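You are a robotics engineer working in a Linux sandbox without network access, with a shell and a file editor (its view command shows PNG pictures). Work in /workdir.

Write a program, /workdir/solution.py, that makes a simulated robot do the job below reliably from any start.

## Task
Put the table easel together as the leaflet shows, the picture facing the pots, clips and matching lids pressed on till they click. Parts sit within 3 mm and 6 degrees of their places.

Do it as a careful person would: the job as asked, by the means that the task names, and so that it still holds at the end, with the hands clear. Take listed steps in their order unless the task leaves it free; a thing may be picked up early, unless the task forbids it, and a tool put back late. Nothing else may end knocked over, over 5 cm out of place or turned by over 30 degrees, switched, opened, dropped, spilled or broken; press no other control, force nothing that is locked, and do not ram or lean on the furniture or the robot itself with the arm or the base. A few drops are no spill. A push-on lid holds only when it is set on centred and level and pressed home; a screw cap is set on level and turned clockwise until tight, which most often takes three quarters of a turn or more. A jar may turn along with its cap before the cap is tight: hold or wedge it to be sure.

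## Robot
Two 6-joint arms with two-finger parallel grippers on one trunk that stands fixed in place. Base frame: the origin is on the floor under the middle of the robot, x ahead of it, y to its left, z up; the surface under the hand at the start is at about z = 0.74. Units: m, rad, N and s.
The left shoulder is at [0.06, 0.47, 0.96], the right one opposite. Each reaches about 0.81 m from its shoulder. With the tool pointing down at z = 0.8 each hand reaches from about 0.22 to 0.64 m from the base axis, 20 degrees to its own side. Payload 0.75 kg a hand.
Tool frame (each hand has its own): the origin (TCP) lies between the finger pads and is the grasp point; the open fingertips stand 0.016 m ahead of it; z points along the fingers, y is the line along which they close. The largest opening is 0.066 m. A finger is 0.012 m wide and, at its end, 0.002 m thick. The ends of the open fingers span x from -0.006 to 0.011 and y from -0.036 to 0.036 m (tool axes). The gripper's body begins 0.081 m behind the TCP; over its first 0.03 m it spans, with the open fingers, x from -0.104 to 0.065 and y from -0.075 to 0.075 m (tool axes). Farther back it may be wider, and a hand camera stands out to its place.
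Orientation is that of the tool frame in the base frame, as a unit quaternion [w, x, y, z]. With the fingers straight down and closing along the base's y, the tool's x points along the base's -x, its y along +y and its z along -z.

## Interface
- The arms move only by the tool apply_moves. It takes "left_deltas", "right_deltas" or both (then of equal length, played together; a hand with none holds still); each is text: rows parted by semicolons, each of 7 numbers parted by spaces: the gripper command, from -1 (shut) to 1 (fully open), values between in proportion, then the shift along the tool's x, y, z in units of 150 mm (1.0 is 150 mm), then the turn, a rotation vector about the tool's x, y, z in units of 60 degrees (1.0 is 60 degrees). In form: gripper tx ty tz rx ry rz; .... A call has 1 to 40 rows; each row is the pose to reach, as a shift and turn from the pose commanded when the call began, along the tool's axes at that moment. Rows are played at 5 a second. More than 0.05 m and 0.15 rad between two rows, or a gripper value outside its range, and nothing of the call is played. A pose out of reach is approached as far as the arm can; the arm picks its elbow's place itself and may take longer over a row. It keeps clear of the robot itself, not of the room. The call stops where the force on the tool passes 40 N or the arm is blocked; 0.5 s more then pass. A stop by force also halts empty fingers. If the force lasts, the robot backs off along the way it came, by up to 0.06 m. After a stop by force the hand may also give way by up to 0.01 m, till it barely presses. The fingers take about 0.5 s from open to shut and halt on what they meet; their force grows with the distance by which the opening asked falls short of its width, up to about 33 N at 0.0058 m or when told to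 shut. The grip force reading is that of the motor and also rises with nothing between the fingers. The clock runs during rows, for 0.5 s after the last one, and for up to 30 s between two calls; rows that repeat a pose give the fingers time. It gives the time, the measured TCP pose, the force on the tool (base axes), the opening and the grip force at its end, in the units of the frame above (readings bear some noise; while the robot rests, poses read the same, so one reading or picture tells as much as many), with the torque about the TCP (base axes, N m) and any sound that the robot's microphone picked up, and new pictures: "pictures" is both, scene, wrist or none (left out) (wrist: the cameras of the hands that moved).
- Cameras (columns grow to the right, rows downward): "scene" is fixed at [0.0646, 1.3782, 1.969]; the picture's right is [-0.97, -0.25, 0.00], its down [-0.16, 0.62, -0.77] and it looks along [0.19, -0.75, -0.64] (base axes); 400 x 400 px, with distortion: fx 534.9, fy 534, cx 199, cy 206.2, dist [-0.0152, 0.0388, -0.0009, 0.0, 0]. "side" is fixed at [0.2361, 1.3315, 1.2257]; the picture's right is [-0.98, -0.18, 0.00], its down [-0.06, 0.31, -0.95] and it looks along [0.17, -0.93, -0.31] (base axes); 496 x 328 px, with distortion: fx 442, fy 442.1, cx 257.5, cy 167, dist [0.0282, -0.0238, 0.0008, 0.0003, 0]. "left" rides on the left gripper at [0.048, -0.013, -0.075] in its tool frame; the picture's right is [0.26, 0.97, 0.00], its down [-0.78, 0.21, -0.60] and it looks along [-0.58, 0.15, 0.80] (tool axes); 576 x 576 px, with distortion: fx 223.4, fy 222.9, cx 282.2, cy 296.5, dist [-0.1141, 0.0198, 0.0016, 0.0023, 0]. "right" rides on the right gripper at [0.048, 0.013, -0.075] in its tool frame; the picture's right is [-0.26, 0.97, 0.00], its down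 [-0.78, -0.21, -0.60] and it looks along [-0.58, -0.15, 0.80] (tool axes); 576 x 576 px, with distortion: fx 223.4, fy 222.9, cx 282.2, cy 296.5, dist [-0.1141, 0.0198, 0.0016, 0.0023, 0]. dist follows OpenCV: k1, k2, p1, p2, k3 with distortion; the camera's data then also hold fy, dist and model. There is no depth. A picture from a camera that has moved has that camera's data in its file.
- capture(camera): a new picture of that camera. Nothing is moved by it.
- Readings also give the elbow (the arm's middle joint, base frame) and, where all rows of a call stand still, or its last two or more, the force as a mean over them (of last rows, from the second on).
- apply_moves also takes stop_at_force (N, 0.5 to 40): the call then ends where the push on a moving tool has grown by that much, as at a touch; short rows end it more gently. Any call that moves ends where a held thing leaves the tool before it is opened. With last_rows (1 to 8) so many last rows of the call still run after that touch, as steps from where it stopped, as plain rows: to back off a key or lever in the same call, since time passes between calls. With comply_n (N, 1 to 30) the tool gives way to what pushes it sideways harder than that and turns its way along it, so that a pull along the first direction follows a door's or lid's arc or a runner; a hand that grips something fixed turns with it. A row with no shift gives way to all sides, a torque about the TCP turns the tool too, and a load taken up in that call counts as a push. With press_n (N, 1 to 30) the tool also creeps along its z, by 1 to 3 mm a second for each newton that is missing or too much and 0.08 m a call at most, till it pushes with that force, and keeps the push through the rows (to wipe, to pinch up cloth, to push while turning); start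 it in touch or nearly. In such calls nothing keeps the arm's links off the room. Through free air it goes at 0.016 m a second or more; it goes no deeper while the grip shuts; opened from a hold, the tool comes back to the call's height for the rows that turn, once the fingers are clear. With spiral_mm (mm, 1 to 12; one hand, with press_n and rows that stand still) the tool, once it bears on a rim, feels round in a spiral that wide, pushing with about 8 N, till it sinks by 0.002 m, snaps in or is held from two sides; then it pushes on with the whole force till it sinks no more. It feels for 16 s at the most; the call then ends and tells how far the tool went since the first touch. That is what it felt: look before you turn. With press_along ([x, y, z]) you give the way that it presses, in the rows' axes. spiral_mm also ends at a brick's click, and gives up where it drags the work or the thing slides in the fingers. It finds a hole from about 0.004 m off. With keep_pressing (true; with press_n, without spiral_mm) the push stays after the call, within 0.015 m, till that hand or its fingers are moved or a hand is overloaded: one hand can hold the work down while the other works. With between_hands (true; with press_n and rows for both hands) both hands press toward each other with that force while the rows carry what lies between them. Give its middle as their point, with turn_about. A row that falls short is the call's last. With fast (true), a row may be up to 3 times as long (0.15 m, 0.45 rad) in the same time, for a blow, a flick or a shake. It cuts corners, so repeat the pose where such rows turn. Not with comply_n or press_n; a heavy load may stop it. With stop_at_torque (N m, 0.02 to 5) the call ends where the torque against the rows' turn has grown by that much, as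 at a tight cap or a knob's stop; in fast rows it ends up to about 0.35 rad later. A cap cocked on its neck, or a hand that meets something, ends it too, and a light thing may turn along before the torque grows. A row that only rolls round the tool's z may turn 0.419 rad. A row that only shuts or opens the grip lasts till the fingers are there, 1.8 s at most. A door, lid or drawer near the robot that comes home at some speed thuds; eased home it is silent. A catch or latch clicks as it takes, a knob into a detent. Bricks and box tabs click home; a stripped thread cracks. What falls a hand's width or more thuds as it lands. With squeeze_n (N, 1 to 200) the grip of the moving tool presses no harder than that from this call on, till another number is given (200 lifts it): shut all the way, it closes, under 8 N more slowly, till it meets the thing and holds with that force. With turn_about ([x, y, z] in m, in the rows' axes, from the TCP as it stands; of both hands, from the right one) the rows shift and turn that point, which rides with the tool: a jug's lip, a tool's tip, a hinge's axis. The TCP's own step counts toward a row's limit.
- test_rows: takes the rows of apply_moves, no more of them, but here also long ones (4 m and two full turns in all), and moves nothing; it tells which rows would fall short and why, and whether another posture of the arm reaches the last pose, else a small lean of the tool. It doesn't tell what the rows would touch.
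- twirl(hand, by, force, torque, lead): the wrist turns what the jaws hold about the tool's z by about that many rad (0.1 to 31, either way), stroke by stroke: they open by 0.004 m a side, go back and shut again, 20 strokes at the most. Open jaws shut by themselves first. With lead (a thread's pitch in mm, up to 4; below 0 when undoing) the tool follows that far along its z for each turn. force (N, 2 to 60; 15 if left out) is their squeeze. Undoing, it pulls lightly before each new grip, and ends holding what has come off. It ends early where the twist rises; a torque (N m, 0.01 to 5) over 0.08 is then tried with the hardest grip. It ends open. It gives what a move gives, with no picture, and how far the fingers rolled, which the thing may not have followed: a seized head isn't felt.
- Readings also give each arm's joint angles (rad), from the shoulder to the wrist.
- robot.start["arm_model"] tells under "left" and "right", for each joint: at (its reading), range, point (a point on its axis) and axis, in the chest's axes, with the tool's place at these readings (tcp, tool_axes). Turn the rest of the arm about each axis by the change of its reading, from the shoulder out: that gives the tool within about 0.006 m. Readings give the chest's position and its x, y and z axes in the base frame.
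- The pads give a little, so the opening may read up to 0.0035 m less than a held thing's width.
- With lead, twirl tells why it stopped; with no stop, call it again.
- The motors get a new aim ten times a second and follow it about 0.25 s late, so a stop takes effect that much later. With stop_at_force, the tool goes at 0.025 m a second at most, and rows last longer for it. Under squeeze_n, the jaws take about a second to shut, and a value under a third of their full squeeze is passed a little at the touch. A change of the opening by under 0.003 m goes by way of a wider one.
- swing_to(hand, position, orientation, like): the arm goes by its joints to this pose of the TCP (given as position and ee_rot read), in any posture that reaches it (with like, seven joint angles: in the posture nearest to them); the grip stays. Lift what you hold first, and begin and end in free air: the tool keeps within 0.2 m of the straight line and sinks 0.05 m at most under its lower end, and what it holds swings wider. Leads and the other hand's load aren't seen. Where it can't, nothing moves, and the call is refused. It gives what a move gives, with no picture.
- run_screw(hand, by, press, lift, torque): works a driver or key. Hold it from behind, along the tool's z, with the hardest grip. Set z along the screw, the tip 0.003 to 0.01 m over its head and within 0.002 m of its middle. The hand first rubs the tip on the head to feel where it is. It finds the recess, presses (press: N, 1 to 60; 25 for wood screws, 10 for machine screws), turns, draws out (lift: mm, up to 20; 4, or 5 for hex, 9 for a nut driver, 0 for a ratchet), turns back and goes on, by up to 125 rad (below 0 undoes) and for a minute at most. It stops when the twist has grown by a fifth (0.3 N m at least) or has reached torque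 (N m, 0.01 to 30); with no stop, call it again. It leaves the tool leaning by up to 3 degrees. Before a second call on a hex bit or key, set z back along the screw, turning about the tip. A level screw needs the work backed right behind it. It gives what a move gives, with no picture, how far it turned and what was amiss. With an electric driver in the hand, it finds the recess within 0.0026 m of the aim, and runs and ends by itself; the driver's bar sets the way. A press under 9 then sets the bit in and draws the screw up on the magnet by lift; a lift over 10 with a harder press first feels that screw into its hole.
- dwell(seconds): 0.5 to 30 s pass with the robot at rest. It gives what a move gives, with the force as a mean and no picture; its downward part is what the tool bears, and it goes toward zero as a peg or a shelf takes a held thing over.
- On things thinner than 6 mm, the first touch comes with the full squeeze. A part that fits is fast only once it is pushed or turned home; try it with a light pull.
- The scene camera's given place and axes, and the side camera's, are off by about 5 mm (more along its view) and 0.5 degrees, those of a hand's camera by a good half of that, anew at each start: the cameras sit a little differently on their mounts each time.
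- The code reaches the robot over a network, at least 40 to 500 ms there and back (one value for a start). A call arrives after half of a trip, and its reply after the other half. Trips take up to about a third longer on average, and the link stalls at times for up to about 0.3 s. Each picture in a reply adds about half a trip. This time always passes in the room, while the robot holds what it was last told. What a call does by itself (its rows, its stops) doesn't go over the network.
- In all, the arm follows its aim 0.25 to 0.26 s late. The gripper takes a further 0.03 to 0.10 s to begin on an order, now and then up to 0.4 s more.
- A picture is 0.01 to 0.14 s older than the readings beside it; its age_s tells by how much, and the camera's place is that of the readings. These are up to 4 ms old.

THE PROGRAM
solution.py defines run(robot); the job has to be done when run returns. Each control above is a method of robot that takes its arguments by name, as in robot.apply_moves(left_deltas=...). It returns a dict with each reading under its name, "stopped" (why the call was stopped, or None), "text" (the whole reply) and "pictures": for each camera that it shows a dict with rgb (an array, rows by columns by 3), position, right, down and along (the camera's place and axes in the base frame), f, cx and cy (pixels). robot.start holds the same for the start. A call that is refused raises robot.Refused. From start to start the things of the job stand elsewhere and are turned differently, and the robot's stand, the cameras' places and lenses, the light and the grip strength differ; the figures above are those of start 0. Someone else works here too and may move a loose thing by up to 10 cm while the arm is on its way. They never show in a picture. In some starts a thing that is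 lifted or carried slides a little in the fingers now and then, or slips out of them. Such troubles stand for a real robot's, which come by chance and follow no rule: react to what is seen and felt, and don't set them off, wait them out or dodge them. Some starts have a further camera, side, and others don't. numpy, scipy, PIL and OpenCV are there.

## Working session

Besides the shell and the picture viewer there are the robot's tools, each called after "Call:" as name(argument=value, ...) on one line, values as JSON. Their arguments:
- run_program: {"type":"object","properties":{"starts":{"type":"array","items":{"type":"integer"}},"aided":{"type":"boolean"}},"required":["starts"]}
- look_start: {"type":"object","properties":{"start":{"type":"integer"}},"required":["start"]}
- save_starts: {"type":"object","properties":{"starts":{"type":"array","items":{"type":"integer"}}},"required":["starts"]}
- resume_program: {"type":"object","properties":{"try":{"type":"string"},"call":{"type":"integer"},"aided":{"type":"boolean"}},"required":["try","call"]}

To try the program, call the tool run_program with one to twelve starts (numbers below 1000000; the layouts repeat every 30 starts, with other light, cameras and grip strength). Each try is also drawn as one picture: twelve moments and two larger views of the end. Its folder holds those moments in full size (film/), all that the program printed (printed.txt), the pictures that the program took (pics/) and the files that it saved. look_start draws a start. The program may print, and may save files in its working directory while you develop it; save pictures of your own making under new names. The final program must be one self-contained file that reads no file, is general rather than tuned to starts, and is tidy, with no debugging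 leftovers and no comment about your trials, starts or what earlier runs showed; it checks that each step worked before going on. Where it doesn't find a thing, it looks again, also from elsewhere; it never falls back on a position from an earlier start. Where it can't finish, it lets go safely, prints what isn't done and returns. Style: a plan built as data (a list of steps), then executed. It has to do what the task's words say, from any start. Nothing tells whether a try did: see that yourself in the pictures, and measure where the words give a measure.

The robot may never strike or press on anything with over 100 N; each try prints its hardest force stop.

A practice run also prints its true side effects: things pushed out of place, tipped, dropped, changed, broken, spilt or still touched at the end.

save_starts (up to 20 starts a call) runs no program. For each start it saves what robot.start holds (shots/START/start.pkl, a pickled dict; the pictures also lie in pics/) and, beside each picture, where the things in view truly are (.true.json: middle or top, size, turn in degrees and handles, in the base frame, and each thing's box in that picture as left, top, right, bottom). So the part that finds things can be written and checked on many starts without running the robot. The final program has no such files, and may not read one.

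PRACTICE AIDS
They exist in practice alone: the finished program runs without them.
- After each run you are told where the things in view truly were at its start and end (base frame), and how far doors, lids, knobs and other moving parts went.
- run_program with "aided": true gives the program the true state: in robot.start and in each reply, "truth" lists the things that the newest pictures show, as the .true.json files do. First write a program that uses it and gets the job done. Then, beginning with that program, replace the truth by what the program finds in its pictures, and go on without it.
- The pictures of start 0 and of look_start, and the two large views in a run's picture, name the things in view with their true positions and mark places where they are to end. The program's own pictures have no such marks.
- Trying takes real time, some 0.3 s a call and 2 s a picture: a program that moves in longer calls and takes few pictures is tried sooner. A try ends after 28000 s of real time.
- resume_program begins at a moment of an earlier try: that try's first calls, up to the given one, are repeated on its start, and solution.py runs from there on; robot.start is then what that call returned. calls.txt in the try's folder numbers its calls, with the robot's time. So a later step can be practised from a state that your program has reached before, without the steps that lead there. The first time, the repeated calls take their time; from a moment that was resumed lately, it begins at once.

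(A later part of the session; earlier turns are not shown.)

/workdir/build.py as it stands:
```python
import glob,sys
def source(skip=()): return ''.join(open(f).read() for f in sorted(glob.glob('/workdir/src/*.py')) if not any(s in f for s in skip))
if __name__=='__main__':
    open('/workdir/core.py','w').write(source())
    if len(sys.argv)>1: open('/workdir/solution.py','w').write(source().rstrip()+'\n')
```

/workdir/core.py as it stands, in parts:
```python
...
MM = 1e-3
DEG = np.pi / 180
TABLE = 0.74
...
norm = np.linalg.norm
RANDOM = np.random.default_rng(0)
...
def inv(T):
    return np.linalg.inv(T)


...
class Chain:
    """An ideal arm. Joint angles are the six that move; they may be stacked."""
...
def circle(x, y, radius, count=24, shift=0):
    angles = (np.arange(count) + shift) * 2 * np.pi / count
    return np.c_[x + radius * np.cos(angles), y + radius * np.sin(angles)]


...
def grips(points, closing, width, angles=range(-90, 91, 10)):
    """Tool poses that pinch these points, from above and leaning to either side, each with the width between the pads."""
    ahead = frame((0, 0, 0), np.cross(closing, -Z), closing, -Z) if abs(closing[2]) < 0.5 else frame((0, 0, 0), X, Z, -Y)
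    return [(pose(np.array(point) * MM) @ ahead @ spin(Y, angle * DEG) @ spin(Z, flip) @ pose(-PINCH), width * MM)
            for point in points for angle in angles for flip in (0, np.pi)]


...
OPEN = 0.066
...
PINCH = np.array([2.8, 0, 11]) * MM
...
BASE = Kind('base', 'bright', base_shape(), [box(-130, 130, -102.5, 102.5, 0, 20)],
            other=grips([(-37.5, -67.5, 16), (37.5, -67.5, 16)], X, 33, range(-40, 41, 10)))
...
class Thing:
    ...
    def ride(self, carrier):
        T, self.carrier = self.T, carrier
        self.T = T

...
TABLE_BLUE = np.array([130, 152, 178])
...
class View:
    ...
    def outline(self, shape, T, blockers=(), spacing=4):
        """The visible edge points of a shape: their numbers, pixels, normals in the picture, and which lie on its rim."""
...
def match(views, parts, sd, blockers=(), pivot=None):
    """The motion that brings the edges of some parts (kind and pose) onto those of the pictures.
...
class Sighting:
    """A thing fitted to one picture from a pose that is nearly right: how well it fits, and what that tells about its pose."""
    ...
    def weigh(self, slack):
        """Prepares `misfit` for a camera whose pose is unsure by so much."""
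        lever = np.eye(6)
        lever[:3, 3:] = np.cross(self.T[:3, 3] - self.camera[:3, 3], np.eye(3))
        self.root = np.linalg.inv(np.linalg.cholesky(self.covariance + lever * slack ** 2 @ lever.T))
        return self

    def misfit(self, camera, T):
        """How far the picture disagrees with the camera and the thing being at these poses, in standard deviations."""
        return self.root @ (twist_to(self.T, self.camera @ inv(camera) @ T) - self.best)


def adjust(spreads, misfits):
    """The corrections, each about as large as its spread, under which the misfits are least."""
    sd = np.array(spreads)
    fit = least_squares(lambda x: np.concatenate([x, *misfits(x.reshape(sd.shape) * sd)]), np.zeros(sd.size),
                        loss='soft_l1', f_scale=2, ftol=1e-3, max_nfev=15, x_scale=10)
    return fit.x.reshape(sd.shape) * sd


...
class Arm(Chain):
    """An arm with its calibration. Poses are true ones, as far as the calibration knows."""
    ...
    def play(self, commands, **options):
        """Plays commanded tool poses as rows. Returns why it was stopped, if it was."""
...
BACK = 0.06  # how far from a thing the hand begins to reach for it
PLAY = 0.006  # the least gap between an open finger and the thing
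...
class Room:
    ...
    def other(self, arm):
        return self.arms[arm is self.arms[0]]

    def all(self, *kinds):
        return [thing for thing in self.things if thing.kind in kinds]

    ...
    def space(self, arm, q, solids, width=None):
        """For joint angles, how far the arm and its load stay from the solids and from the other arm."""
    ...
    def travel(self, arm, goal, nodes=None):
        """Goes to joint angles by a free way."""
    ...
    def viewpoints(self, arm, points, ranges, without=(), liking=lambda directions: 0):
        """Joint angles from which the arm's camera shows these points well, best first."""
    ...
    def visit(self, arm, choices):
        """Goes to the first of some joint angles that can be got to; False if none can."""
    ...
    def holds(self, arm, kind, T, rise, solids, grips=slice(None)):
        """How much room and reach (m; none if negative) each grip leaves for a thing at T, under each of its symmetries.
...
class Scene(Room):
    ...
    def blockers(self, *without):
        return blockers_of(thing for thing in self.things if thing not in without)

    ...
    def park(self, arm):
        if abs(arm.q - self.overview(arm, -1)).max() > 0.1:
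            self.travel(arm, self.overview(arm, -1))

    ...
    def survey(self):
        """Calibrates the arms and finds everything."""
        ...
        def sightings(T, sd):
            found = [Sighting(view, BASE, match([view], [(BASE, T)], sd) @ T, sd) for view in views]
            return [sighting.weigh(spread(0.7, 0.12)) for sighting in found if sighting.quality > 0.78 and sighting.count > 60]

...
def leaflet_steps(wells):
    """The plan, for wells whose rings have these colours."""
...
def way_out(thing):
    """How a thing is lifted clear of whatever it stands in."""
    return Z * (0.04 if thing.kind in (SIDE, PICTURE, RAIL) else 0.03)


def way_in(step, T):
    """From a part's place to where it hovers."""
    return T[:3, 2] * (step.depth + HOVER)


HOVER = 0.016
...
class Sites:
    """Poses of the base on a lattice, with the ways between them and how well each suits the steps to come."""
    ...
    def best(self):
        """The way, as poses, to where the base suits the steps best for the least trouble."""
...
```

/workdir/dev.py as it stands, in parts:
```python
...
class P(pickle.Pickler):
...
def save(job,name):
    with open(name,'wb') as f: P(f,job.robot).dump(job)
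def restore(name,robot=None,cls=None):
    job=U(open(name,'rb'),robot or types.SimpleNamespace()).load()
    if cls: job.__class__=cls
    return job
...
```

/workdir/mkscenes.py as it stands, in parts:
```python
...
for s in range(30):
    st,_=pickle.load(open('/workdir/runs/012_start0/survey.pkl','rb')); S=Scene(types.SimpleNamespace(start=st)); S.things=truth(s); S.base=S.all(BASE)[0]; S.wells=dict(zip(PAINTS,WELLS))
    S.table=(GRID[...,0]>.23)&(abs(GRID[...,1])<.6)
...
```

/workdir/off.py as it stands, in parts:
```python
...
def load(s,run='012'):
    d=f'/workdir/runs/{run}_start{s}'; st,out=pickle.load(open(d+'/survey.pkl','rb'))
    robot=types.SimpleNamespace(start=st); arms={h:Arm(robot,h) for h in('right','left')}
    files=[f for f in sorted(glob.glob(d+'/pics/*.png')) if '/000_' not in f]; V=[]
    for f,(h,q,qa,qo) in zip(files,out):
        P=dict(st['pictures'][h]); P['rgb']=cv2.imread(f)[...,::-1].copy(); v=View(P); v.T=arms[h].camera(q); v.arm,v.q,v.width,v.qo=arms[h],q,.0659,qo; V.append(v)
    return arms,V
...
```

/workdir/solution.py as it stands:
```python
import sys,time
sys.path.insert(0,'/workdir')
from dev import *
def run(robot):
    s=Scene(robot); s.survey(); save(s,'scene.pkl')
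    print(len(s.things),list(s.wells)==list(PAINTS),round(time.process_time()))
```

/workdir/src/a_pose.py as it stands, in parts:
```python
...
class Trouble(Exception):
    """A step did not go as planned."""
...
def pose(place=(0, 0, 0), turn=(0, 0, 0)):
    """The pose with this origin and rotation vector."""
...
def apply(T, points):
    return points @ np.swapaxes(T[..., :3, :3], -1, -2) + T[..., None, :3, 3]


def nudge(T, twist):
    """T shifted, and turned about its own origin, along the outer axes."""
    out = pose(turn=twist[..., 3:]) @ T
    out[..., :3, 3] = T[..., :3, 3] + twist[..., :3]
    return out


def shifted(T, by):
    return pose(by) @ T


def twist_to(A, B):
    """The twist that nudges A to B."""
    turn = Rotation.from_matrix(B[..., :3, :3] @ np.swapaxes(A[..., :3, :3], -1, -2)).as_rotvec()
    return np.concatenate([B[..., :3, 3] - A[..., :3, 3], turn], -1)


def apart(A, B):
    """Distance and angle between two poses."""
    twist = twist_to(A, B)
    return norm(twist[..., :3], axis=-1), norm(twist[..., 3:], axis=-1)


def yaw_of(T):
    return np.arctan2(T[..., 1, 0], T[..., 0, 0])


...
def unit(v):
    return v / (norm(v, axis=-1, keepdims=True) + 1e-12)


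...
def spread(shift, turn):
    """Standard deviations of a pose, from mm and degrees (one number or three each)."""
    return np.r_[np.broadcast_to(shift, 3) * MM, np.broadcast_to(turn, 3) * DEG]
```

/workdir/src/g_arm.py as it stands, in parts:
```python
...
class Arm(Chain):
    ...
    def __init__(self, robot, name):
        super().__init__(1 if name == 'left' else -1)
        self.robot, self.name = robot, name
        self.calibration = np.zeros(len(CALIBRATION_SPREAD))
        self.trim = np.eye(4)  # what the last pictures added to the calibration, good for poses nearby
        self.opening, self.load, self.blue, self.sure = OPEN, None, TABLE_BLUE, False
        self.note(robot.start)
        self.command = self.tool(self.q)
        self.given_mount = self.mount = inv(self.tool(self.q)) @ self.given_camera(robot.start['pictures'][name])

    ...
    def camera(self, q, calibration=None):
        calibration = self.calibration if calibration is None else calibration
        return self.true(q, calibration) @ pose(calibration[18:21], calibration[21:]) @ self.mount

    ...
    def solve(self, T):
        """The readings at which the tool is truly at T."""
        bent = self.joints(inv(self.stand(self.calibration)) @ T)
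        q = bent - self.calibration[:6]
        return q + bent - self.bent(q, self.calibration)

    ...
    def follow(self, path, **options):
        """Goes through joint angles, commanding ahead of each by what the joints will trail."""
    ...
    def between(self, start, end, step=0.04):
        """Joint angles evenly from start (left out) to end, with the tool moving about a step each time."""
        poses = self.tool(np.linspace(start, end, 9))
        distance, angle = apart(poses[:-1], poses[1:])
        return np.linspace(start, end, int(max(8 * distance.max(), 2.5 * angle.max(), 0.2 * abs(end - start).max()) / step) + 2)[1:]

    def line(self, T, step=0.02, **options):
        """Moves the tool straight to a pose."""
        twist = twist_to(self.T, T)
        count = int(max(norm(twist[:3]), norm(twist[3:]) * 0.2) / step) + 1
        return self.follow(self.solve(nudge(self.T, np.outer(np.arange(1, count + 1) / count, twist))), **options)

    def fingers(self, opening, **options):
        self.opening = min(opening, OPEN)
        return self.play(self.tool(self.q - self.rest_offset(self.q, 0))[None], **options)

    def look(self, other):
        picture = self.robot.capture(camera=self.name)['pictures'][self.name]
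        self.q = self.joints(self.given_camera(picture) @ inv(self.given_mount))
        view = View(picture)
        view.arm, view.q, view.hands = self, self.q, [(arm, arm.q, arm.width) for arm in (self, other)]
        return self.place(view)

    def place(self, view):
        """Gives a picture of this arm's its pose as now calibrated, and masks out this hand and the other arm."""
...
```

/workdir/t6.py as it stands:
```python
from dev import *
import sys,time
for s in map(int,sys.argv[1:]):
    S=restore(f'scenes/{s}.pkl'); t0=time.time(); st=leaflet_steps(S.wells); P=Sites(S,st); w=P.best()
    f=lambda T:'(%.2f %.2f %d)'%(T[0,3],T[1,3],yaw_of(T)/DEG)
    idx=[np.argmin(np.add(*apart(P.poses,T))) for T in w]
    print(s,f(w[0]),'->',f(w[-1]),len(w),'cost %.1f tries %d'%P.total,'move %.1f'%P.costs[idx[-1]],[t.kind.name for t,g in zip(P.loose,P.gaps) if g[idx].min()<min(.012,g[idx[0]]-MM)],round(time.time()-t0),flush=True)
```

```bash
cd /workdir && cat > src/k_hand.py <<'EOF'
# ---------------------------------------------------------------- taking and leaving things

IN_HAND = spread([2.5, 0.5, 2.5], [1, 3, 1])  # how unsure a held thing's pose is, about the pinch and in the tool's axes


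class Lost(Trouble):
    """A thing is not where it was thought to be."""


class Hands(Scene):
    """Taking things, seeing how they lie in the hand, and setting them down."""

    def takes(self, arm, thing, grips=slice(None)):
        return self.holds(arm, thing.kind, thing.T, way_out(thing), self.solids(thing), grips)

    def approach(self, arm, T):
        """Brings the tool to a pose from wherever it is; the other arm makes way if it has to."""
        arm.trim = np.eye(4)
        goal = arm.solve(T)
        if self.space(arm, arm.between(arm.q, goal), []).min() < 0.035 or not self.visit(arm, [goal]):
            self.park(self.other(arm))
            self.travel(arm, goal)

    def grasp(self, arm, thing, number):
        """Takes hold of a thing by one of its kind's grips, looking at it on the way."""
        grip, width = thing.kind.grips[number], thing.kind.widths[number]
        arm.opening = min(width + 2 * PLAY, OPEN)
        self.approach(arm, thing.T @ grip @ pose(-Z * BACK))
        for back, sd in ((BACK / 2, spread(5, 2.5)), (0, spread(2, 1))):
            planned = thing.T @ grip
            if not self.confirm(thing, [self.look(arm)], sd):
                raise Lost(f'the {thing.kind.name} is not in its place')
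            if apart(planned, thing.T @ grip)[0] > 0.012:
                raise Trouble(f'the {thing.kind.name} has moved')
            arm.line(thing.T @ grip @ pose(-Z * back), 0.012)
        arm.creep(thing.T @ grip, 0.002)
        arm.fingers(0)
        if abs(arm.width - width + 0.0015) > 0.003:
            raise Lost(f'the {thing.kind.name} is not between the fingers')
        at_pinch = pose(-PINCH) @ inv(arm.T) @ thing.T @ grip @ pose(PINCH)
        thing.carrier, arm.load, arm.grip = arm, thing, number
        thing.relative = pose(PINCH) @ nudge(np.eye(4), twist_to(np.eye(4), at_pinch) * [1, 0, 1, 0, 1, 0]) @ pose(-PINCH) @ inv(grip)

    def check_grip(self, arm):
        thing = arm.load
        if arm.width < thing.kind.widths[arm.grip] - 0.004:
            thing.ride(None)
            arm.load = None
            raise Lost(f'the {thing.kind.name} has slipped out')

    def lift(self, arm, by):
        arm.line(shifted(arm.T, by), 0.012)
        self.check_grip(arm)

    def release(self, arm, carrier=None):
        """Opens the fingers and draws the hand back along them."""
        thing, arm.load = arm.load, None
        thing.ride(carrier)
        arm.fingers(thing.kind.widths[arm.grip] + 2 * PLAY)
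        self.retreat(arm)

    def retreat(self, arm):
        arm.line(arm.T @ pose(-Z * BACK), 0.015)

    def compare(self, views, bearers=(), sd=spread(3, 1)):
        """Fits the base, some parts on it, what the hands hold and the arms' trims to pictures of one moment.

        Returns how well each thing fitted, from 0 to 1."""
        fixed, held = [self.base, *bearers], [view.arm.load for view in views if view.arm.load]
        sight = lambda view, thing, T, sd: (thing, Sighting(view, thing.kind, T, sd, self.blockers(thing)))
        seen = []
        for view in views:
            motion = match([view], [(thing.kind, thing.T) for thing in fixed], sd, self.blockers(*fixed))
            seen += [sight(view, thing, motion @ thing.T, spread(1.5, 1)) for thing in fixed]
        self.reconcile(views, seen, [self.base], sd)
        for thing in [*bearers, *held]:
            pivot, slack = (thing.carrier.T @ pose(PINCH), IN_HAND) if thing in held else (thing.T, SEATED)
            thing.T = match(views, [(thing.kind, thing.T)], slack, self.blockers(thing), pivot) @ thing.T
        seen = [sight(view, thing, thing.T, spread(1, 0.7)) for view in views for thing in [*fixed, *held]]
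        self.reconcile(views, seen, [*fixed, *held], sd / 3)
        return {thing: np.average([0] + [s.quality for t, s in seen if t is thing], weights=[3] + [s.count for t, s in seen if t is thing])
                for thing in [*fixed, *held]}

    def reconcile(self, views, seen, things, sd):
        """Moves the things and trims the arms so that they agree with the sightings."""
        arms = list({view.arm: None for view in views})
        seen = [(thing, sighting.weigh(spread(0.15, 0.05))) for thing, sighting in seen if sighting.quality > 0.45]
        pivots = [arm.T for arm in arms] + [t.carrier.T @ pose(PINCH) if t.carrier in self.arms else t.T for t in things]
        spreads = [spread(1.5, 0.4)] * len(arms)
        spreads += [sd * [1, 1, 0.01, 0.01, 0.01, 1] if t is self.base else IN_HAND if t.carrier in self.arms else SEATED for t in things]
        cameras, poses = {view: view.T for view in views}, {thing: thing.T for thing in self.things}

        def motions(x):
            own = dict(zip([*arms, *things], np.array(pivots) @ pose(x[:, :3], x[:, 3:]) @ inv(np.array(pivots))))
            return lambda body: own.get(getattr(body, 'carrier', None), np.eye(4)) @ own.get(body, np.eye(4))

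        def misfits(x):
            moved = motions(x)
            return [sighting.misfit(moved(sighting.view.arm) @ cameras[sighting.view], moved(thing) @ poses[thing]) for thing, sighting in seen]

        moved = motions(adjust(spreads, misfits))
        for arm in arms:
            arm.trim = moved(arm) @ arm.trim
        for thing in things:
            thing.T = moved(thing) @ poses[thing]
        for view in views:
            view.arm.place(view)


SEATED = spread(1, 1.5)


EOF
cat > src/l_job.py <<'EOF'
# ---------------------------------------------------------------- the job

def between_poses(poses, count):
    """A smooth way along some poses."""
    track = np.c_[poses[:, :2, 3], np.unwrap(yaw_of(poses))]
    fine = np.array([np.interp(np.linspace(0, len(poses) - 1, count), np.arange(len(poses)), column) for column in track.T]).T
    mirrored = np.vstack([2 * fine[0] - fine[:0:-1], fine, 2 * fine[-1] - fine[-2::-1]])
    x, y, yaw = gaussian_filter1d(mirrored, 0.7 * count / len(poses), axis=0)[count - 1:2 * count - 1].T
    return pose(np.c_[x, y, np.full(count, TABLE)], np.outer(yaw, Z))


class Job(Hands):
    """Carries the plan out."""

    def slide_base(self, way):
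        """Pinches the base and slides it as far along a way as one grip allows."""
        way, solids, options = between_poses(way, 2 * len(way) - 1), self.solids(self.base), []
        for arm in self.arms:
            merits = np.array([self.holds(arm, BASE, T, Z * 0, solids)[0] for T in way])
            worst = np.minimum.accumulate(merits)
            worth = (worst > 0.002).sum(0) + np.where(worst > 0.002, worst, 1).min(0) * 100 * (worst[0] > 0.002) + 3 * -BASE.grips[:, 2, 2]
            number = worth.argmax()
            options.append((worth[number], arm.side, arm, number, (worst[:, number] > 0.002).sum()))
        _, _, arm, number, count = max(options)
        if count < 2:
            raise Trouble('no hand can slide the base')
        self.park(self.other(arm))
        self.grasp(arm, self.base, number)
        arm.follow(arm.solve(way[1:count] @ inv(self.base.relative)))
        self.release(arm)
        self.base.T = pose(np.r_[self.base.T[:2, 3], TABLE], Z * yaw_of(self.base.T))
        if self.compare([self.look(arm)], sd=spread(8, 5))[self.base] < 0.6:
            raise Lost('the base is not where it was slid to')

    def choose(self, step):
        """The arm, part and grip with which a step is best done, and under which symmetries it is taken and set in."""
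        kind, T, options = step.kind, self.base.T @ step.entry, []
        pinches = apply(kind.grips, PINCH[None])[:, 0] - kind.shape.middle
        effort = (0.04 * norm(pinches[:, :2], axis=1) + 0.003 * (1 + kind.grips[:, 2, 2]))[kind.fitting]
        for thing, arm in itertools.product([thing for thing in self.all(kind) if thing.carrier is None], self.arms):
            takes = self.takes(arm, thing, kind.fitting)
            if takes.max() > 0:
                gives = self.holds(arm, kind, T, way_in(step, T), self.solids(thing), kind.fitting)
                room = np.minimum(takes.max(0), gives.max(0))
                worth = np.where(room > 0, -0.005 * np.exp(-room / 0.004) - effort, -1)
                number = worth.argmax()
                options.append((worth[number], len(options), arm, thing, number, takes[:, number].argmax(), gives[:, number].argmax()))
        return max(options)[2:] if options and max(options)[0] > -1 else None

    def fit(self, step):
        arm, thing, number, taken, given = self.choose(step)
        thing.T = thing.T @ step.kind.symmetries[taken]
        self.grasp(arm, thing, number)
        self.lift(arm, way_out(thing))
        self.present(arm, step, step.entry @ step.kind.symmetries[given])

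    def present(self, arm, step, entry):
        thing, observer, bearers = arm.load, self.other(arm), [bearer.part for bearer in step.on]
        tool = lambda height: self.base.T @ entry @ pose(Z * height) @ inv(thing.relative)
        self.approach(arm, tool(step.depth + HOVER))
        self.check_grip(arm)
        joints = apply(self.base.T @ entry, step.joints + Z * (step.depth + 0.004))
        own = unit(arm.camera(arm.q)[:3, 3] - joints.mean(0))
        points = (joints[:, None] + RANDOM.normal(size=(12, 3)).clip(-1, 1) * [0.015, 0.015, 0.004]).reshape(-1, 3)
        span = norm(np.ptp(joints, axis=0))
        self.visit(observer, self.viewpoints(observer, points, np.array([0.13, 0.17, 0.22, 0.28]) + span / 4, [thing],
                                             lambda sight: -0.6 * abs(sight @ own)))
        for height in (0.005, 0.002):
            quality = self.compare([self.look(arm), self.look(observer)], bearers)
            arm.creep(tool(step.depth + height))
EOF
python3 - <<'EOF'
import re
p='/workdir/src/g_arm.py'; s=open(p).read()
s=s.replace('''    def fingers(self, opening, **options):''','''    def creep(self, T, within=0.0007):
        """Brings the tool to a pose nearby as exactly as it can, learning by how much each joint trails there."""
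        for _ in range(4):
            distance, angle = apart(self.T, T)
            if max(distance, angle * 0.1) < within:
                break
            before = self.q
            self.line(T, 0.006)
            direction = np.sign(self.q - before)
            lag = self.q - self.joints(self.command) - Chain.rest_offset(self, self.q, direction)
            for k in np.flatnonzero(abs(self.q - before) > 0.0015):
                self.lags[int(direction[k] > 0), k] = np.clip(lag[k], -0.008, 0.008)

    def rest_offset(self, q, direction):
        return super().rest_offset(q, direction) + self.lags.mean(0) + direction * (self.lags[1] - self.lags[0]) / 2

    def fingers(self, opening, **options):''')
s=s.replace('''        self.opening, self.load, self.blue, self.sure = OPEN, None, TABLE_BLUE, False
''','''        self.lags = np.zeros((2, 6))  # what the last moves added to `rest_offset`, going down and up
        self.opening, self.load, self.grip, self.blue, self.sure = OPEN, None, None, TABLE_BLUE, False
''')
open(p,'w').write(s)
EOF
cat >> dev.py <<'EOF'

class Log:
    """robot proxy: counts calls, keeps replies"""
    def __init__(s,robot,n=0): s.robot,s.n,s.start,s.Refused,s.rows=robot,n,robot.start,robot.Refused,[]
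    def __getattr__(s,name):
        f=getattr(s.robot,name)
        def g(**k):
            r=f(**k); s.n+=1; s.last=r
            if name!='capture' and (r.get('stopped') or 'heard' in r['text'] or 'sound' in r['text']): print('   #%d'%s.n,name,'stopped:',r.get('stopped'),[l for l in r['text'].split('\n') if 'sound' in l or 'heard' in l])
            return r
        return g
def fmt(t): return '[%5.1f %5.1f %5.1f |%5.1f %5.1f %5.1f]'%(*(t[:3]/MM),*(t[3:]/DEG))
def overlay(job,views,name,things=None,w=576):
    from off import draw
    ims=[]
    for v in views:
        im=np.ascontiguousarray(255*(v.rgb[...,::-1]/255.)**.8).astype(np.uint8); k=w/576; im=cv2.resize(im,None,fx=k,fy=k,interpolation=cv2.INTER_CUBIC)
        for t in things or job.things:
            for u in v.outline(t.kind.shape,t.T,job.blockers(t),4)[1]: cv2.circle(im,tuple(np.round(((u+.5)*k-.5)*4).astype(int)),3,(255,0,255),-1,cv2.LINE_AA,2)
        ims.append(im)
    cv2.imwrite(name,np.hstack(ims))
class Dev(Job):
    verbose=True
    def ck(s,label): save(s,'ck_%03d_%s.pkl'%(s.robot.n,label.replace(' ','_')))
    def compare(s,views,bearers=(),**k):
        ts=[s.base,*bearers,*[a.load for a in s.arms if a.load]]; b={t:t.relative.copy() for t in ts}; tr={v.arm:v.arm.T for v in views}
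        if s.verbose: save_views(s,views,'cmp_%03d.pkl'%s.robot.n)
        q=super().compare(views,bearers,**k)
        if s.verbose:
            print('  #%d compare'%s.robot.n,*['%s%s'%(a.name[0],fmt(twist_to(T,a.T))) for a,T in tr.items()])
            for t in ts: print('      %-10s q %.2f'%(t.kind.name,q[t]),fmt(twist_to(b[t],t.relative)))
            overlay(s,views,'o_%03d.jpg'%s.robot.n)
        return q
    def confirm(s,thing,views,sd):
        T=thing.T; r=super().confirm(thing,views,sd)
        if s.verbose and len(views)==1:
            print('  #%d confirm'%s.robot.n,thing.kind.name,r,fmt(twist_to(T,thing.T))); overlay(s,views,'o_%03d.jpg'%s.robot.n)
        return r
def save_views(job,views,name):
    job._views=[(copy.copy(v),cv2.imencode('.png',v.rgb)[1]) for v in views]
    for v,_ in job._views: v.rgb=v.free=None
    save(job,name); del job._views
def load_views(name):
    job=restore(name,cls=Job); V=[]
    for v,png in job._views:
        v.rgb=cv2.imdecode(png,1); v.free=np.ones(v.rgb.shape[:2],np.uint8); V.append(v.arm.place(v))
    return job,V
def resume(path,robot,cls=None):
    import glob,os
    f=glob.glob('/workdir/runs/'+path+'*')[0]; job=restore(f,Log(robot,int(os.path.basename(f).split('_')[1])),cls or Dev)
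    for a in job.arms:
        if not hasattr(a,'lags'): a.lags=np.zeros((2,6))
    return job
EOF
python3 build.py && python3 - <<'EOF'
import sys; sys.path.insert(0,'/workdir')
from dev import *
S=restore('runs/013_start1/scene.pkl',cls=Job)
for a in S.arms: a.lags=np.zeros((2,6))
st=leaflet_steps(S.wells); P=Sites(S,st); w=P.best()
f=lambda T:'(%.2f %.2f %d)'%(T[0,3],T[1,3],yaw_of(T)/DEG)
idx=[np.argmin(np.add(*apart(P.poses,T))) for T in w]
print([f(T) for T in w],P.total,[t.kind.name for t,g in zip(P.loose,P.gaps) if g[idx].min()<min(.012,g[idx[0]]-MM)])
EOF
tail -3 runs/013_start1/calls.txt; python3 t6.py 0 3 4 8 9 12 13 15 16 17 2>&1 | tail -12
```

```text
['(0.51 0.13 -7)', '(0.49 0.11 -17)', '(0.49 0.09 -27)', '(0.47 0.07 -37)'] (np.float64(2.417866903640756), 2) ['red pot']
32 57.2 s capture
33 60.6 s apply_moves
34 61.0 s capture
0 (0.44 0.04 -92) -> (0.44 0.06 -51) 5 cost 1.1 tries 2 move 0.8 [] 2
3 (0.55 -0.07 169) -> (0.33 -0.11 -91) 17 cost 3.0 tries 2 move 2.5 ['brown lid', 'red lid'] 2
4 (0.52 0.04 3) -> (0.46 0.04 -27) 4 cost 1.0 tries 2 move 0.7 [] 2
8 (0.50 -0.02 -94) -> (0.46 0.04 -34) 7 cost 1.7 tries 1 move 1.4 ['clip'] 2
9 (0.49 0.07 -92) -> (0.45 0.05 -42) 6 cost 1.6 tries 2 move 1.4 ['clip'] 2
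12 (0.52 -0.00 1) -> (0.38 0.02 -19) 8 cost 2.6 tries 1 move 1.9 ['rail', 'red lid'] 2
13 (0.47 -0.10 -89) -> (0.37 -0.06 -29) 8 cost 1.9 tries 1 move 1.6 ['yellow lid'] 2
15 (0.44 -0.10 -89) -> (0.44 -0.04 -79) 4 cost 1.4 tries 1 move 0.7 [] 2
16 (0.45 -0.07 -89) -> (0.45 0.01 -19) 11 cost 1.4 tries 2 move 1.1 [] 2
17 (0.44 0.00 -89) -> (0.38 -0.02 -49) 5 cost 2.1 tries 3 move 1.8 ['red lid', 'yellow lid'] 2
```

```bash
cd /workdir && cat > solution.py <<'EOF'
import sys,time
sys.path.insert(0,'/workdir')
from dev import *
def run(robot):
    j=Dev(Log(robot)); j.survey(); j.steps=leaflet_steps(j.wells); j.ck('survey')
    f=lambda T:'(%.4f %.4f %.1f)'%(T[0,3],T[1,3],yaw_of(T)/DEG)
    for k in range(3):
        w=Sites(j,j.steps).best(); print(f(j.base.T),'->',f(w[-1]),len(w))
        if len(w)<3: break
        j.slide_base(w); j.ck('slid')
EOF
```

```text
(no output)
```

Call:
run_program(starts=[0,4])

```text
start 0: the program ran to its end; ended at 109 s after 44 calls; force stops 0; side effects: none; picture: runs/014_start0/film.png
truly, at the start (base frame, m): easel base middle [0.438, 0.041, 0.75], turned -92.0 degrees; green easel side middle [0.505, -0.204, 0.833], turned -89.0 degrees; green easel side middle [0.507, -0.274, 0.833], turned -89.0 degrees; orange cross rail middle [0.29, 0.259, 0.757], turned -85.0 degrees; orange cross rail middle [0.551, 0.375, 0.757], turned 119.0 degrees; picture board middle [0.511, 0.344, 0.828], turned -73.0 degrees; yellow paint pot middle [0.671, -0.292, 0.762], turned 22.0 degrees; red paint pot middle [0.412, -0.136, 0.762], turned 108.0 degrees; brown paint pot middle [0.389, -0.249, 0.762], turned -18.0 degrees; black picture clip middle [0.614, 0.217, 0.755], turned -111.0 degrees; black picture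 clip middle [0.372, 0.461, 0.755], turned -168.0 degrees; yellow pot lid middle [0.221, 0.157, 0.746], turned -146.0 degrees; red pot lid middle [0.267, 0.013, 0.746], turned 0.0 degrees; brown pot lid middle [0.28, -0.119, 0.746], turned -168.0 degrees; slotted rest middle [0.461, 0.329, 0.753], turned -73.0 degrees; slotted block middle [0.517, -0.239, 0.755], turned -89.0 degrees
truly, at the end (base frame, m): easel base middle [0.44, 0.059, 0.75], turned -53.0 degrees; green easel side middle [0.505, -0.204, 0.833], turned -89.0 degrees; green easel side middle [0.507, -0.274, 0.833], turned -89.0 degrees; orange cross rail middle [0.29, 0.259, 0.757], turned -85.0 degrees; orange cross rail middle [0.551, 0.375, 0.757], turned 119.0 degrees; picture board middle [0.511, 0.344, 0.828], turned -73.0 degrees; yellow paint pot middle [0.671, -0.292, 0.762], turned 22.0 degrees; red paint pot middle [0.412, -0.136, 0.762], turned 108.0 degrees; brown paint pot middle [0.389, -0.249, 0.762], turned -18.0 degrees; black picture clip middle [0.614, 0.217, 0.755], turned -111.0 degrees; black picture clip middle [0.372, 0.461, 0.755], turned -168.0 degrees; yellow pot lid middle [0.221, 0.157, 0.746], turned -146.0 degrees; red pot lid middle [0.267, 0.013, 0.746], turned 0.0 degrees; brown pot lid middle [0.28, -0.119, 0.746], turned -168.0 degrees; slotted rest middle [0.461, 0.329, 0.753], turned -73.0 degrees; slotted block middle [0.517, -0.239, 0.755], turned -89.0 degrees
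(0.4328 0.0508 -90.7) -> (0.4328 0.0708 -50.7) 5
  #36 confirm base True [ -0.4  -0.8  -0.0 | -0.1   0.1  -0.0]
  #38 confirm base True [ -0.2  -0.1  -0.0 | -0.0  -0.1  -0.1]
  #44 compare l[ -0.0   0.0  -0.1 |  0.1  -0.0   0.0]
      base       q 0.92 [  0.9  -0.3   0.0 | -0.0   0.0  -0.1]
(0.4345 0.0681 -52.2) -> (0.4345 0.0681 -52.2) 1

start 4: the program ran to its end; ended at 102 s after 44 calls; force stops 0; side effects: none; picture: runs/014_start4/film.png
truly, at the start (base frame, m): easel base middle [0.523, 0.04, 0.75], turned 3.0 degrees; green easel side middle [0.48, -0.25, 0.833], turned -93.0 degrees; green easel side middle [0.477, -0.32, 0.833], turned -93.0 degrees; orange cross rail middle [0.467, 0.303, 0.771], turned -88.0 degrees; orange cross rail middle [0.247, 0.215, 0.757], turned -88.0 degrees; picture board middle [0.519, 0.305, 0.828], turned -88.0 degrees; yellow paint pot middle [0.362, -0.306, 0.762], turned -34.0 degrees; red paint pot middle [0.32, -0.126, 0.762], turned -27.0 degrees; brown paint pot middle [0.613, -0.184, 0.762], turned 69.0 degrees; black picture clip middle [0.329, 0.315, 0.755], turned 55.0 degrees; black picture clip middle [0.577, 0.299, 0.755], turned 179.0 degrees; yellow pot lid middle [0.634, -0.319, 0.746], turned -61.0 degrees; red pot lid middle [0.465, -0.132, 0.746], turned -145.0 degrees; brown pot lid middle [0.271, -0.229, 0.746], turned 66.0 degrees; slotted block middle [0.489, -0.285, 0.755], turned -93.0 degrees; slotted rest middle [0.467, 0.303, 0.753], turned -88.0 degrees
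truly, at the end (base frame, m): easel base middle [0.464, 0.041, 0.75], turned -26.0 degrees; green easel side middle [0.48, -0.25, 0.833], turned -93.0 degrees; green easel side middle [0.477, -0.32, 0.833], turned -93.0 degrees; orange cross rail middle [0.467, 0.303, 0.771], turned -88.0 degrees; orange cross rail middle [0.247, 0.215, 0.757], turned -88.0 degrees; picture board middle [0.519, 0.305, 0.828], turned -88.0 degrees; yellow paint pot middle [0.362, -0.306, 0.762], turned -34.0 degrees; red paint pot middle [0.32, -0.126, 0.762], turned -27.0 degrees; brown paint pot middle [0.613, -0.184, 0.762], turned 69.0 degrees; black picture clip middle [0.329, 0.315, 0.755], turned 55.0 degrees; black picture clip middle [0.577, 0.299, 0.755], turned 179.0 degrees; yellow pot lid middle [0.634, -0.319, 0.746], turned -61.0 degrees; red pot lid middle [0.465, -0.132, 0.746], turned -145.0 degrees; brown pot lid middle [0.271, -0.229, 0.746], turned 66.0 degrees; slotted block middle [0.489, -0.285, 0.755], turned -93.0 degrees; slotted rest middle [0.467, 0.303, 0.753], turned -88.0 degrees
(0.5165 0.0410 2.9) -> (0.4565 0.0410 -27.1) 4
  #36 confirm base True [  0.4   0.3  -0.0 |  0.1  -0.1   0.0]
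  #38 confirm base True [ -0.1  -0.1   0.3 |  0.0  -0.0   0.0]
  #44 compare r[  0.0   0.0  -0.4 | -0.0   0.1  -0.0]
      base       q 0.92 [ -0.2  -0.2   0.0 | -0.0  -0.0   0.3]
(0.4579 0.0416 -25.8) -> (0.4579 0.0416 -25.8) 1
```

```bash
cd /workdir && cat > solution.py <<'EOF'
import sys,time
sys.path.insert(0,'/workdir')
from dev import *
def run(robot):
    j=resume('014_start0/ck_044',robot)
    step=j.steps[0]
    oc=Arm.creep
    def creep(a,T,within=.0007):
        n=j.robot.n; oc(a,T,within); print('  creep',j.robot.n-n,'calls, miss',fmt(twist_to(T,a.T)),a.lags.round(3).tolist())
    Arm.creep=creep
    j.fit(step); j.ck('near'); print(time.process_time())
EOF
```

```text
(no output)
```

Call:
resume_program(try="014_start0", call=44)

```text
start 0: the program ran to its end; ended at 151 s after 22 calls; force stops 0; side effects: ea side0 is still touched; picture: runs/015_start0/film.png
truly, at the start (base frame, m): easel base middle [0.438, 0.041, 0.75], turned -92.0 degrees; green easel side middle [0.505, -0.204, 0.833], turned -89.0 degrees; green easel side middle [0.507, -0.274, 0.833], turned -89.0 degrees; orange cross rail middle [0.29, 0.259, 0.757], turned -85.0 degrees; orange cross rail middle [0.551, 0.375, 0.757], turned 119.0 degrees; picture board middle [0.511, 0.344, 0.828], turned -73.0 degrees; yellow paint pot middle [0.671, -0.292, 0.762], turned 22.0 degrees; red paint pot middle [0.412, -0.136, 0.762], turned 108.0 degrees; brown paint pot middle [0.389, -0.249, 0.762], turned -18.0 degrees; black picture clip middle [0.614, 0.217, 0.755], turned -111.0 degrees; black picture clip middle [0.372, 0.461, 0.755], turned -168.0 degrees; yellow pot lid middle [0.221, 0.157, 0.746], turned -146.0 degrees; red pot lid middle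 [0.267, 0.013, 0.746], turned 0.0 degrees; brown pot lid middle [0.28, -0.119, 0.746], turned -168.0 degrees; slotted rest middle [0.461, 0.329, 0.753], turned -73.0 degrees; slotted block middle [0.517, -0.239, 0.755], turned -89.0 degrees
truly, at the end (base frame, m): easel base middle [0.44, 0.059, 0.75], turned -53.0 degrees; green easel side middle [0.408, 0.15, 0.837], turned -53.0 degrees; green easel side middle [0.507, -0.274, 0.833], turned -89.0 degrees; orange cross rail middle [0.29, 0.259, 0.757], turned -85.0 degrees; orange cross rail middle [0.551, 0.375, 0.757], turned 119.0 degrees; picture board middle [0.511, 0.344, 0.828], turned -73.0 degrees; yellow paint pot middle [0.671, -0.292, 0.762], turned 22.0 degrees; red paint pot middle [0.412, -0.136, 0.762], turned 108.0 degrees; brown paint pot middle [0.389, -0.249, 0.762], turned -18.0 degrees; black picture clip middle [0.614, 0.217, 0.755], turned -111.0 degrees; black picture clip middle [0.372, 0.461, 0.755], turned -168.0 degrees; yellow pot lid middle [0.221, 0.157, 0.746], turned -146.0 degrees; red pot lid middle [0.267, 0.013, 0.746], turned 0.0 degrees; brown pot lid middle [0.28, -0.119, 0.746], turned -168.0 degrees; slotted rest middle [0.461, 0.329, 0.753], turned -73.0 degrees; easel leaflet middle [0.778, 0.045, 0.873], turned -99.0 degrees
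  #46 confirm side True [ -0.1   1.2  -0.6 |  0.4   0.1   0.1]
  #48 confirm side True [ -0.4  -0.0   0.5 | -0.0  -0.1   0.0]
  creep 0 calls, miss [  0.1   1.6   0.7 |  0.2  -0.1   0.3] [[0.0, 0.0, 0.0, 0.0, 0.0, 0.0], [0.0, 0.0, 0.0, 0.0, 0.0, 0.0]]
  #56 compare r[  0.5  -1.4   1.3 | -0.1   0.1   0.0] l[ -0.6   1.4   1.5 |  0.3  -0.0  -0.1]
      base       q 0.89 [  0.3  -0.1  -0.0 | -0.0  -0.0  -0.1]
      side       q 0.82 [  0.9   1.3   0.8 | -0.6   0.4  -0.3]
  creep 4 calls, miss [  0.1  -1.0  -3.4 | -0.7   0.1  -0.0] [[-0.001, 0.004, 0.0, 0.004, -0.002, -0.008], [-0.0, 0.008, -0.001, 0.008, 0.008, 0.001]]
  #62 compare r[  0.2  -0.2   0.6 |  0.1  -0.0   0.0] l[ -0.1  -0.1   0.1 |  0.2   0.2  -0.0]
      base       q 0.89 [ -0.2   0.0  -0.0 | -0.0  -0.0   0.0]
      side       q 0.79 [  0.0  -0.5   0.8 |  0.1   0.2   0.2]
  creep 4 calls, miss [ -0.4  -0.7  -2.1 | -0.2   0.1  -0.2] [[-0.003, -0.008, 0.0, -0.001, -0.005, -0.008], [0.001, 0.008, 0.004, 0.008, 0.008, 0.002]]
2.350391683
```

View /workdir/runs/015_start0/o_062.jpg

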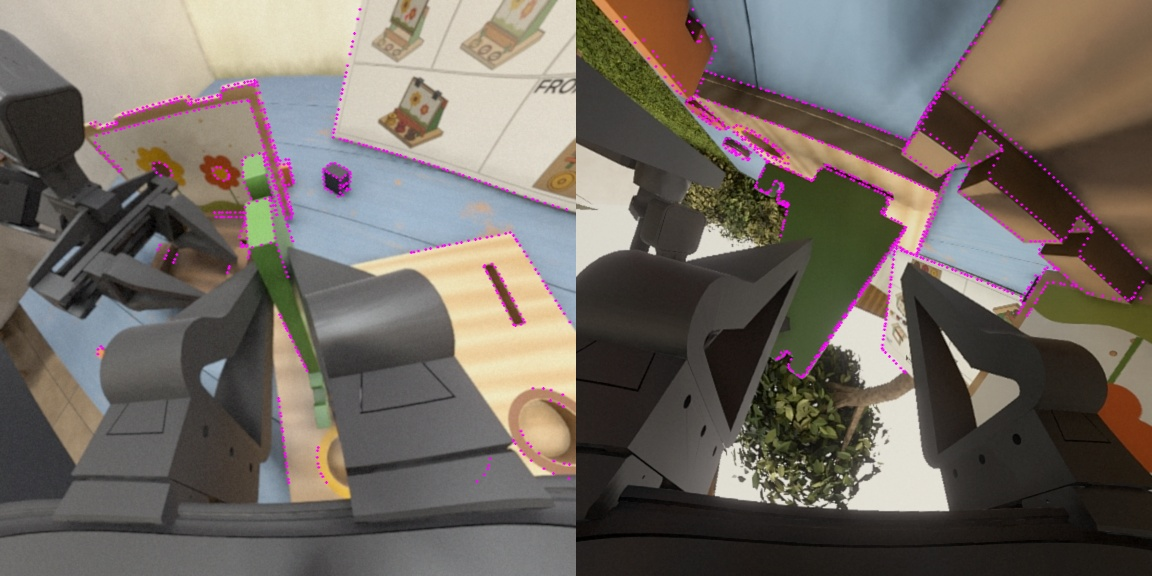

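```bash
cd /workdir && tail -24 runs/015_start0/calls.txt | tr '\n' ';'; cat > solution.py <<'EOF'
import sys,time
sys.path.insert(0,'/workdir')
from dev import *
def run(robot):
    j=resume('015_start0/ck_066',robot); a=j.arms[0]; a.lags[:]=0
    a.line(shifted(a.T,Z*.04)); r=j.robot.last; print(r['right_joint angles'],r['right_position'],r['right_ee_rot'],r['right_ft_force'],r['right_ft_torque']); print(r['text'])
    q0=a.joints(a.command); out=[]
    def go(c,n=1):
        a.play(a.tool(np.array([c]*n))); r=j.robot.last; out.append((c,a.q,r['right_position'],r['right_ee_rot'],r['right_ft_force'],r['right_ft_torque']))
    d=np.array([1,-1,1,1,1,1])*.004
    for k in [*range(1,7),6,6,*range(5,-7,-1),-6,*range(-5,1)]: go(q0+k*d)
    for k in [5,-5,5,-5,0]: go(q0+k*d)
    pickle.dump(out,open('fr.pkl','wb'))
EOF
```

```text
43 108.5 s apply_moves;44 108.9 s capture;45 116.0 s apply_moves;46 116.5 s capture;47 118.4 s apply_moves;48 118.9 s capture;49 120.7 s apply_moves;50 121.9 s apply_moves;51 123.7 s apply_moves;52 128.7 s apply_moves;53 132.1 s apply_moves;54 138.4 s apply_moves;55 138.9 s capture;56 139.5 s capture;57 141.5 s apply_moves;58 142.7 s apply_moves;59 143.8 s apply_moves;60 145.0 s apply_moves;61 145.4 s capture;62 146.1 s capture;63 147.7 s apply_moves;64 148.8 s apply_moves;65 150.0 s apply_moves;66 151.2 s apply_moves;
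```

Call:
resume_program(try="015_start0", call=66)

```text
start 0: the program ran to its end; ended at 191 s after 33 calls; force stops 0; side effects: ea side0 is still touched; picture: runs/016_start0/film.png
truly, at the start (base frame, m): easel base middle [0.438, 0.041, 0.75], turned -92.0 degrees; green easel side middle [0.505, -0.204, 0.833], turned -89.0 degrees; green easel side middle [0.507, -0.274, 0.833], turned -89.0 degrees; orange cross rail middle [0.29, 0.259, 0.757], turned -85.0 degrees; orange cross rail middle [0.551, 0.375, 0.757], turned 119.0 degrees; picture board middle [0.511, 0.344, 0.828], turned -73.0 degrees; yellow paint pot middle [0.671, -0.292, 0.762], turned 22.0 degrees; red paint pot middle [0.412, -0.136, 0.762], turned 108.0 degrees; brown paint pot middle [0.389, -0.249, 0.762], turned -18.0 degrees; black picture clip middle [0.614, 0.217, 0.755], turned -111.0 degrees; black picture clip middle [0.372, 0.461, 0.755], turned -168.0 degrees; yellow pot lid middle [0.221, 0.157, 0.746], turned -146.0 degrees; red pot lid middle [0.267, 0.013, 0.746], turned 0.0 degrees; brown pot lid middle [0.28, -0.119, 0.746], turned -168.0 degrees; slotted rest middle [0.461, 0.329, 0.753], turned -73.0 degrees; slotted block middle [0.517, -0.239, 0.755], turned -89.0 degrees
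truly, at the end (base frame, m): easel base middle [0.44, 0.059, 0.75], turned -53.0 degrees; green easel side middle [0.412, 0.151, 0.894], turned -53.0 degrees; green easel side middle [0.507, -0.274, 0.833], turned -89.0 degrees; orange cross rail middle [0.29, 0.259, 0.757], turned -85.0 degrees; orange cross rail middle [0.551, 0.375, 0.757], turned 119.0 degrees; picture board middle [0.511, 0.344, 0.828], turned -73.0 degrees; yellow paint pot middle [0.671, -0.292, 0.762], turned 22.0 degrees; red paint pot middle [0.412, -0.136, 0.762], turned 108.0 degrees; brown paint pot middle [0.389, -0.249, 0.762], turned -18.0 degrees; black picture clip middle [0.614, 0.217, 0.755], turned -111.0 degrees; black picture clip middle [0.372, 0.461, 0.755], turned -168.0 degrees; yellow pot lid middle [0.221, 0.157, 0.746], turned -146.0 degrees; red pot lid middle [0.267, 0.013, 0.746], turned 0.0 degrees; brown pot lid middle [0.28, -0.119, 0.746], turned -168.0 degrees; slotted rest middle [0.461, 0.329, 0.753], turned -73.0 degrees; easel leaflet middle [0.778, 0.045, 0.873], turned -99.0 degrees
[1.196, 0.927, 0.0, 0.899, -1.019, 0.578, -1.988] [0.4085, 0.1596, 0.9195] [-0.138, 0.808, 0.302, 0.486] [-0.8, 0.4, -8.4] [0.15, -0.06, 0.31]
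clock: 152.7
left_position: [0.4167, 0.256, 0.812]
left_ee_rot: [0.362, 0.418, 0.734, -0.393]
left_ft_force: [-0.4, 0.2, 4.0]
left_ft_torque: [-0.15, 0.04, -0.11]
left_width: 0.0452
left_grasp_force: 0.1
left_joint angles: [0.12, 0.578, 0.0, 2.206, 1.731, 1.037, -2.442]
left_elbow: [0.272, 0.4438, 1.1791]
right_position: [0.4085, 0.1596, 0.9195]
right_ee_rot: [-0.138, 0.808, 0.302, 0.486]
right_ft_force: [-0.8, 0.4, -8.4]
right_ft_torque: [0.15, -0.06, 0.31]
right_width: 0.008
right_grasp_force: 32.5
right_joint angles: [1.196, 0.927, 0.0, 0.899, -1.019, 0.578, -1.988]
right_elbow: [0.161, -0.214, 1.0921]
right joints allow a turn about the tool's z of: [5.061, -1.047]
chest position: [0.0002, 0.0002, 0.9601]
chest axes: [[1.0, 0.0, 0.0], [0.0, 1.0, 0.0], [0.0, 0.0, 1.0]]
```

```bash
cd /workdir && python3 - <<'EOF'
from dev import *
out=pickle.load(open('runs/016_start0/fr.pkl','rb')); a=Chain(-1)
np.set_printoptions(linewidth=200,suppress=True)
c0,q0=out[0][0]-np.array([1,-1,1,1,1,1])*.004,out[0][1]
print('model mid',(a.rest_offset(q0,0)*1e3).round(1),'fr',((a.rest_offset(q0,0)-a.rest_offset(q0,1))*1e3).round(1))
for c,q,p,quat,f,t in out:
    print('cmd',((c-c0)*1e3).round()[:2].astype(int),'q',((q-c0)*1e3).round().astype(int),'q-c',((q-c)*1e3).round().astype(int),'dp',((p-a.tool(q)[:3,3])*1e3).round(1),f)
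EOF
```

```text
model mid [ 0.  29.5  7.   3.7  1.3 -0.7] fr [ 3.  24.1  9.   4.   5.5  4.2]
cmd [ 4 -4] q [ 2 54 14 10 -2  0] q-c [-2 58 10  6 -6 -4] dp [ 0.8 -0.6 -0.3] [2.9, 6.5, -7.4]
cmd [ 8 -8] q [ 3 49 14 17  3 -3] q-c [ -5  57   6   9  -5 -11] dp [ 0.  -0.3 -0.5] [3.4, 6.6, -8.3]
cmd [ 12 -12] q [ 9 44 21  5  3 21] q-c [-3 56  9 -7 -9  9] dp [ 0.5 -0.6  0.2] [9.9, 24.9, -6.8]
cmd [ 16 -16] q [14 40 23  5 10 23] q-c [ -2  56   7 -11  -6   7] dp [ 0.4 -0.3 -1. ] [10.6, 24.1, -6.8]
cmd [ 20 -20] q [17 37 25 19 15 21] q-c [-3 57  5 -1 -5  1] dp [-0.8  0.3  0. ] [10.0, 24.9, -6.8]
cmd [ 24 -24] q [22 33 28 26 17 25] q-c [-2 57  4  2 -7  1] dp [-0.1 -0.2 -1.2] [8.3, 21.2, -7.2]
cmd [ 24 -24] q [22 33 30 26 17 25] q-c [-2 57  6  2 -7  1] dp [-0.1  0.  -0.1] [7.3, 20.5, -7.2]
cmd [ 24 -24] q [22 32 30 26 17 25] q-c [-2 56  6  2 -7  1] dp [-0.3 -0.1 -0.6] [8.0, 18.9, -7.7]
cmd [ 20 -20] q [22 32 30 19 17 27] q-c [ 2 52 10 -1 -3  7] dp [-0.2 -0.   0.3] [3.8, 9.9, -5.0]
cmd [ 16 -16] q [21 32 28 12 19 27] q-c [ 5 48 12 -4  3 11] dp [ 0.6 -0.2  0.9] [1.7, 5.4, -4.7]
cmd [ 12 -12] q [16 30 25 13 17 21] q-c [ 4 42 13  1  5  9] dp [-0.  -0.2 -0.6] [0.4, 4.3, -3.8]
cmd [ 8 -8] q [10 30 21 13 13  9] q-c [ 2 38 13  5  5  1] dp [-0.4 -0.1 -0.7] [-4.1, -7.5, -3.4]
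cmd [ 4 -4] q [ 5 30 14 15 10  0] q-c [ 1 34 10 11  6 -4] dp [ 0.  -0.3 -0.6] [-4.8, -10.7, -3.8]
cmd [0 0] q [ 2 30  9 13  6 -3] q-c [ 2 30  9 13  6 -3] dp [-0.1 -0.1 -0.8] [-6.0, -13.0, -2.7]
cmd [-4  4] q [ -4  30   2  15   1 -19] q-c [  0  26   6  19   5 -15] dp [-0.6 -0.  -0.9] [-6.3, -14.5, -2.6]
cmd [-8  8] q [ -4  32  -3   5   1 -17] q-c [ 4 24  5 13  9 -9] dp [ 0.3 -0.4  0.9] [-6.7, -17.2, 0.8]
cmd [-12  12] q [ -9  32  -7   5  -4 -22] q-c [  3  20   5  17   8 -10] dp [-0.2 -0.2  0.2] [-6.4, -14.6, 1.3]
cmd [-16  16] q [-12  32  -7 -13 -13 -10] q-c [ 4 16  9  3  3  6] dp [ 0.3 -0.3  0.3] [-5.6, -12.9, 2.1]
cmd [-20  20] q [-18  32  -8 -13 -16 -24] q-c [ 2 12 12  7  4 -4] dp [-0.2  0.   0.2] [-8.5, -19.9, 1.4]
cmd [-24  24] q [-23  37 -17  -9 -18 -35] q-c [  1  13   7  15   6 -11] dp [-0.2  0.  -0.6] [-9.2, -22.3, 1.5]
cmd [-24  24] q [-23  39 -17  -9 -20 -35] q-c [  1  15   7  15   4 -11] dp [ 0.2 -0.1  0.9] [-8.2, -19.0, 1.7]
cmd [-20  20] q [-23  39 -17 -11 -20 -31] q-c [ -3  19   3   9   0 -11] dp [ 0.2 -0.1  0.8] [0.7, 0.2, 2.3]
cmd [-16  16] q [-19  39 -17  -9 -20 -24] q-c [-3 23 -1  7 -4 -8] dp [ 0.8 -0.6  0.3] [3.3, 6.7, 0.5]
cmd [-12  12] q [-16  39 -15  -4 -13 -19] q-c [-4 27 -3  8 -1 -7] dp [-0.5  0.4  1. ] [4.4, 7.0, -0.3]
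cmd [-8  8] q [-11  39  -8  -9 -11  -7] q-c [-3 31  0 -1 -3  1] dp [-0.5  0.3  0.5] [5.4, 12.4, 0.6]
cmd [-4  4] q [ -5  39  -5 -13  -8   2] q-c [-1 35 -1 -9 -4  6] dp [ 0.1 -0.3  0. ] [4.1, 5.7, -2.0]
cmd [0 0] q [ -2  39  -3  10  -1 -10] q-c [ -2  39  -3  10  -1 -10] dp [ 0.4 -0.2  0.8] [3.1, 7.7, -3.1]
cmd [ 20 -20] q [19 37 20 19 19 16] q-c [-1 57  0 -1 -1 -4] dp [ 0.5 -0.   0.5] [8.3, 23.1, -5.7]
cmd [-20  20] q [-16  37   7 -27 -15   0] q-c [ 4 17 27 -7  5 20] dp [ 0.2 -0.1  0.1] [-6.8, -15.9, 0.8]
cmd [ 20 -20] q [17 37 25 20 15 11] q-c [-3 57  5  0 -5 -9] dp [-0.  -0.1  0.8] [8.7, 24.4, -6.8]
cmd [-20  20] q [-19  37  -1  -9 -16 -19] q-c [ 1 17 19 11  4  1] dp [ 0.7 -0.4 -0.1] [-7.1, -16.7, 1.1]
cmd [0 0] q [-4 37  2 -2 -4  0] q-c [-4 37  2 -2 -4  0] dp [-0.  -0.3  0.3] [5.3, 12.7, -2.3]
```

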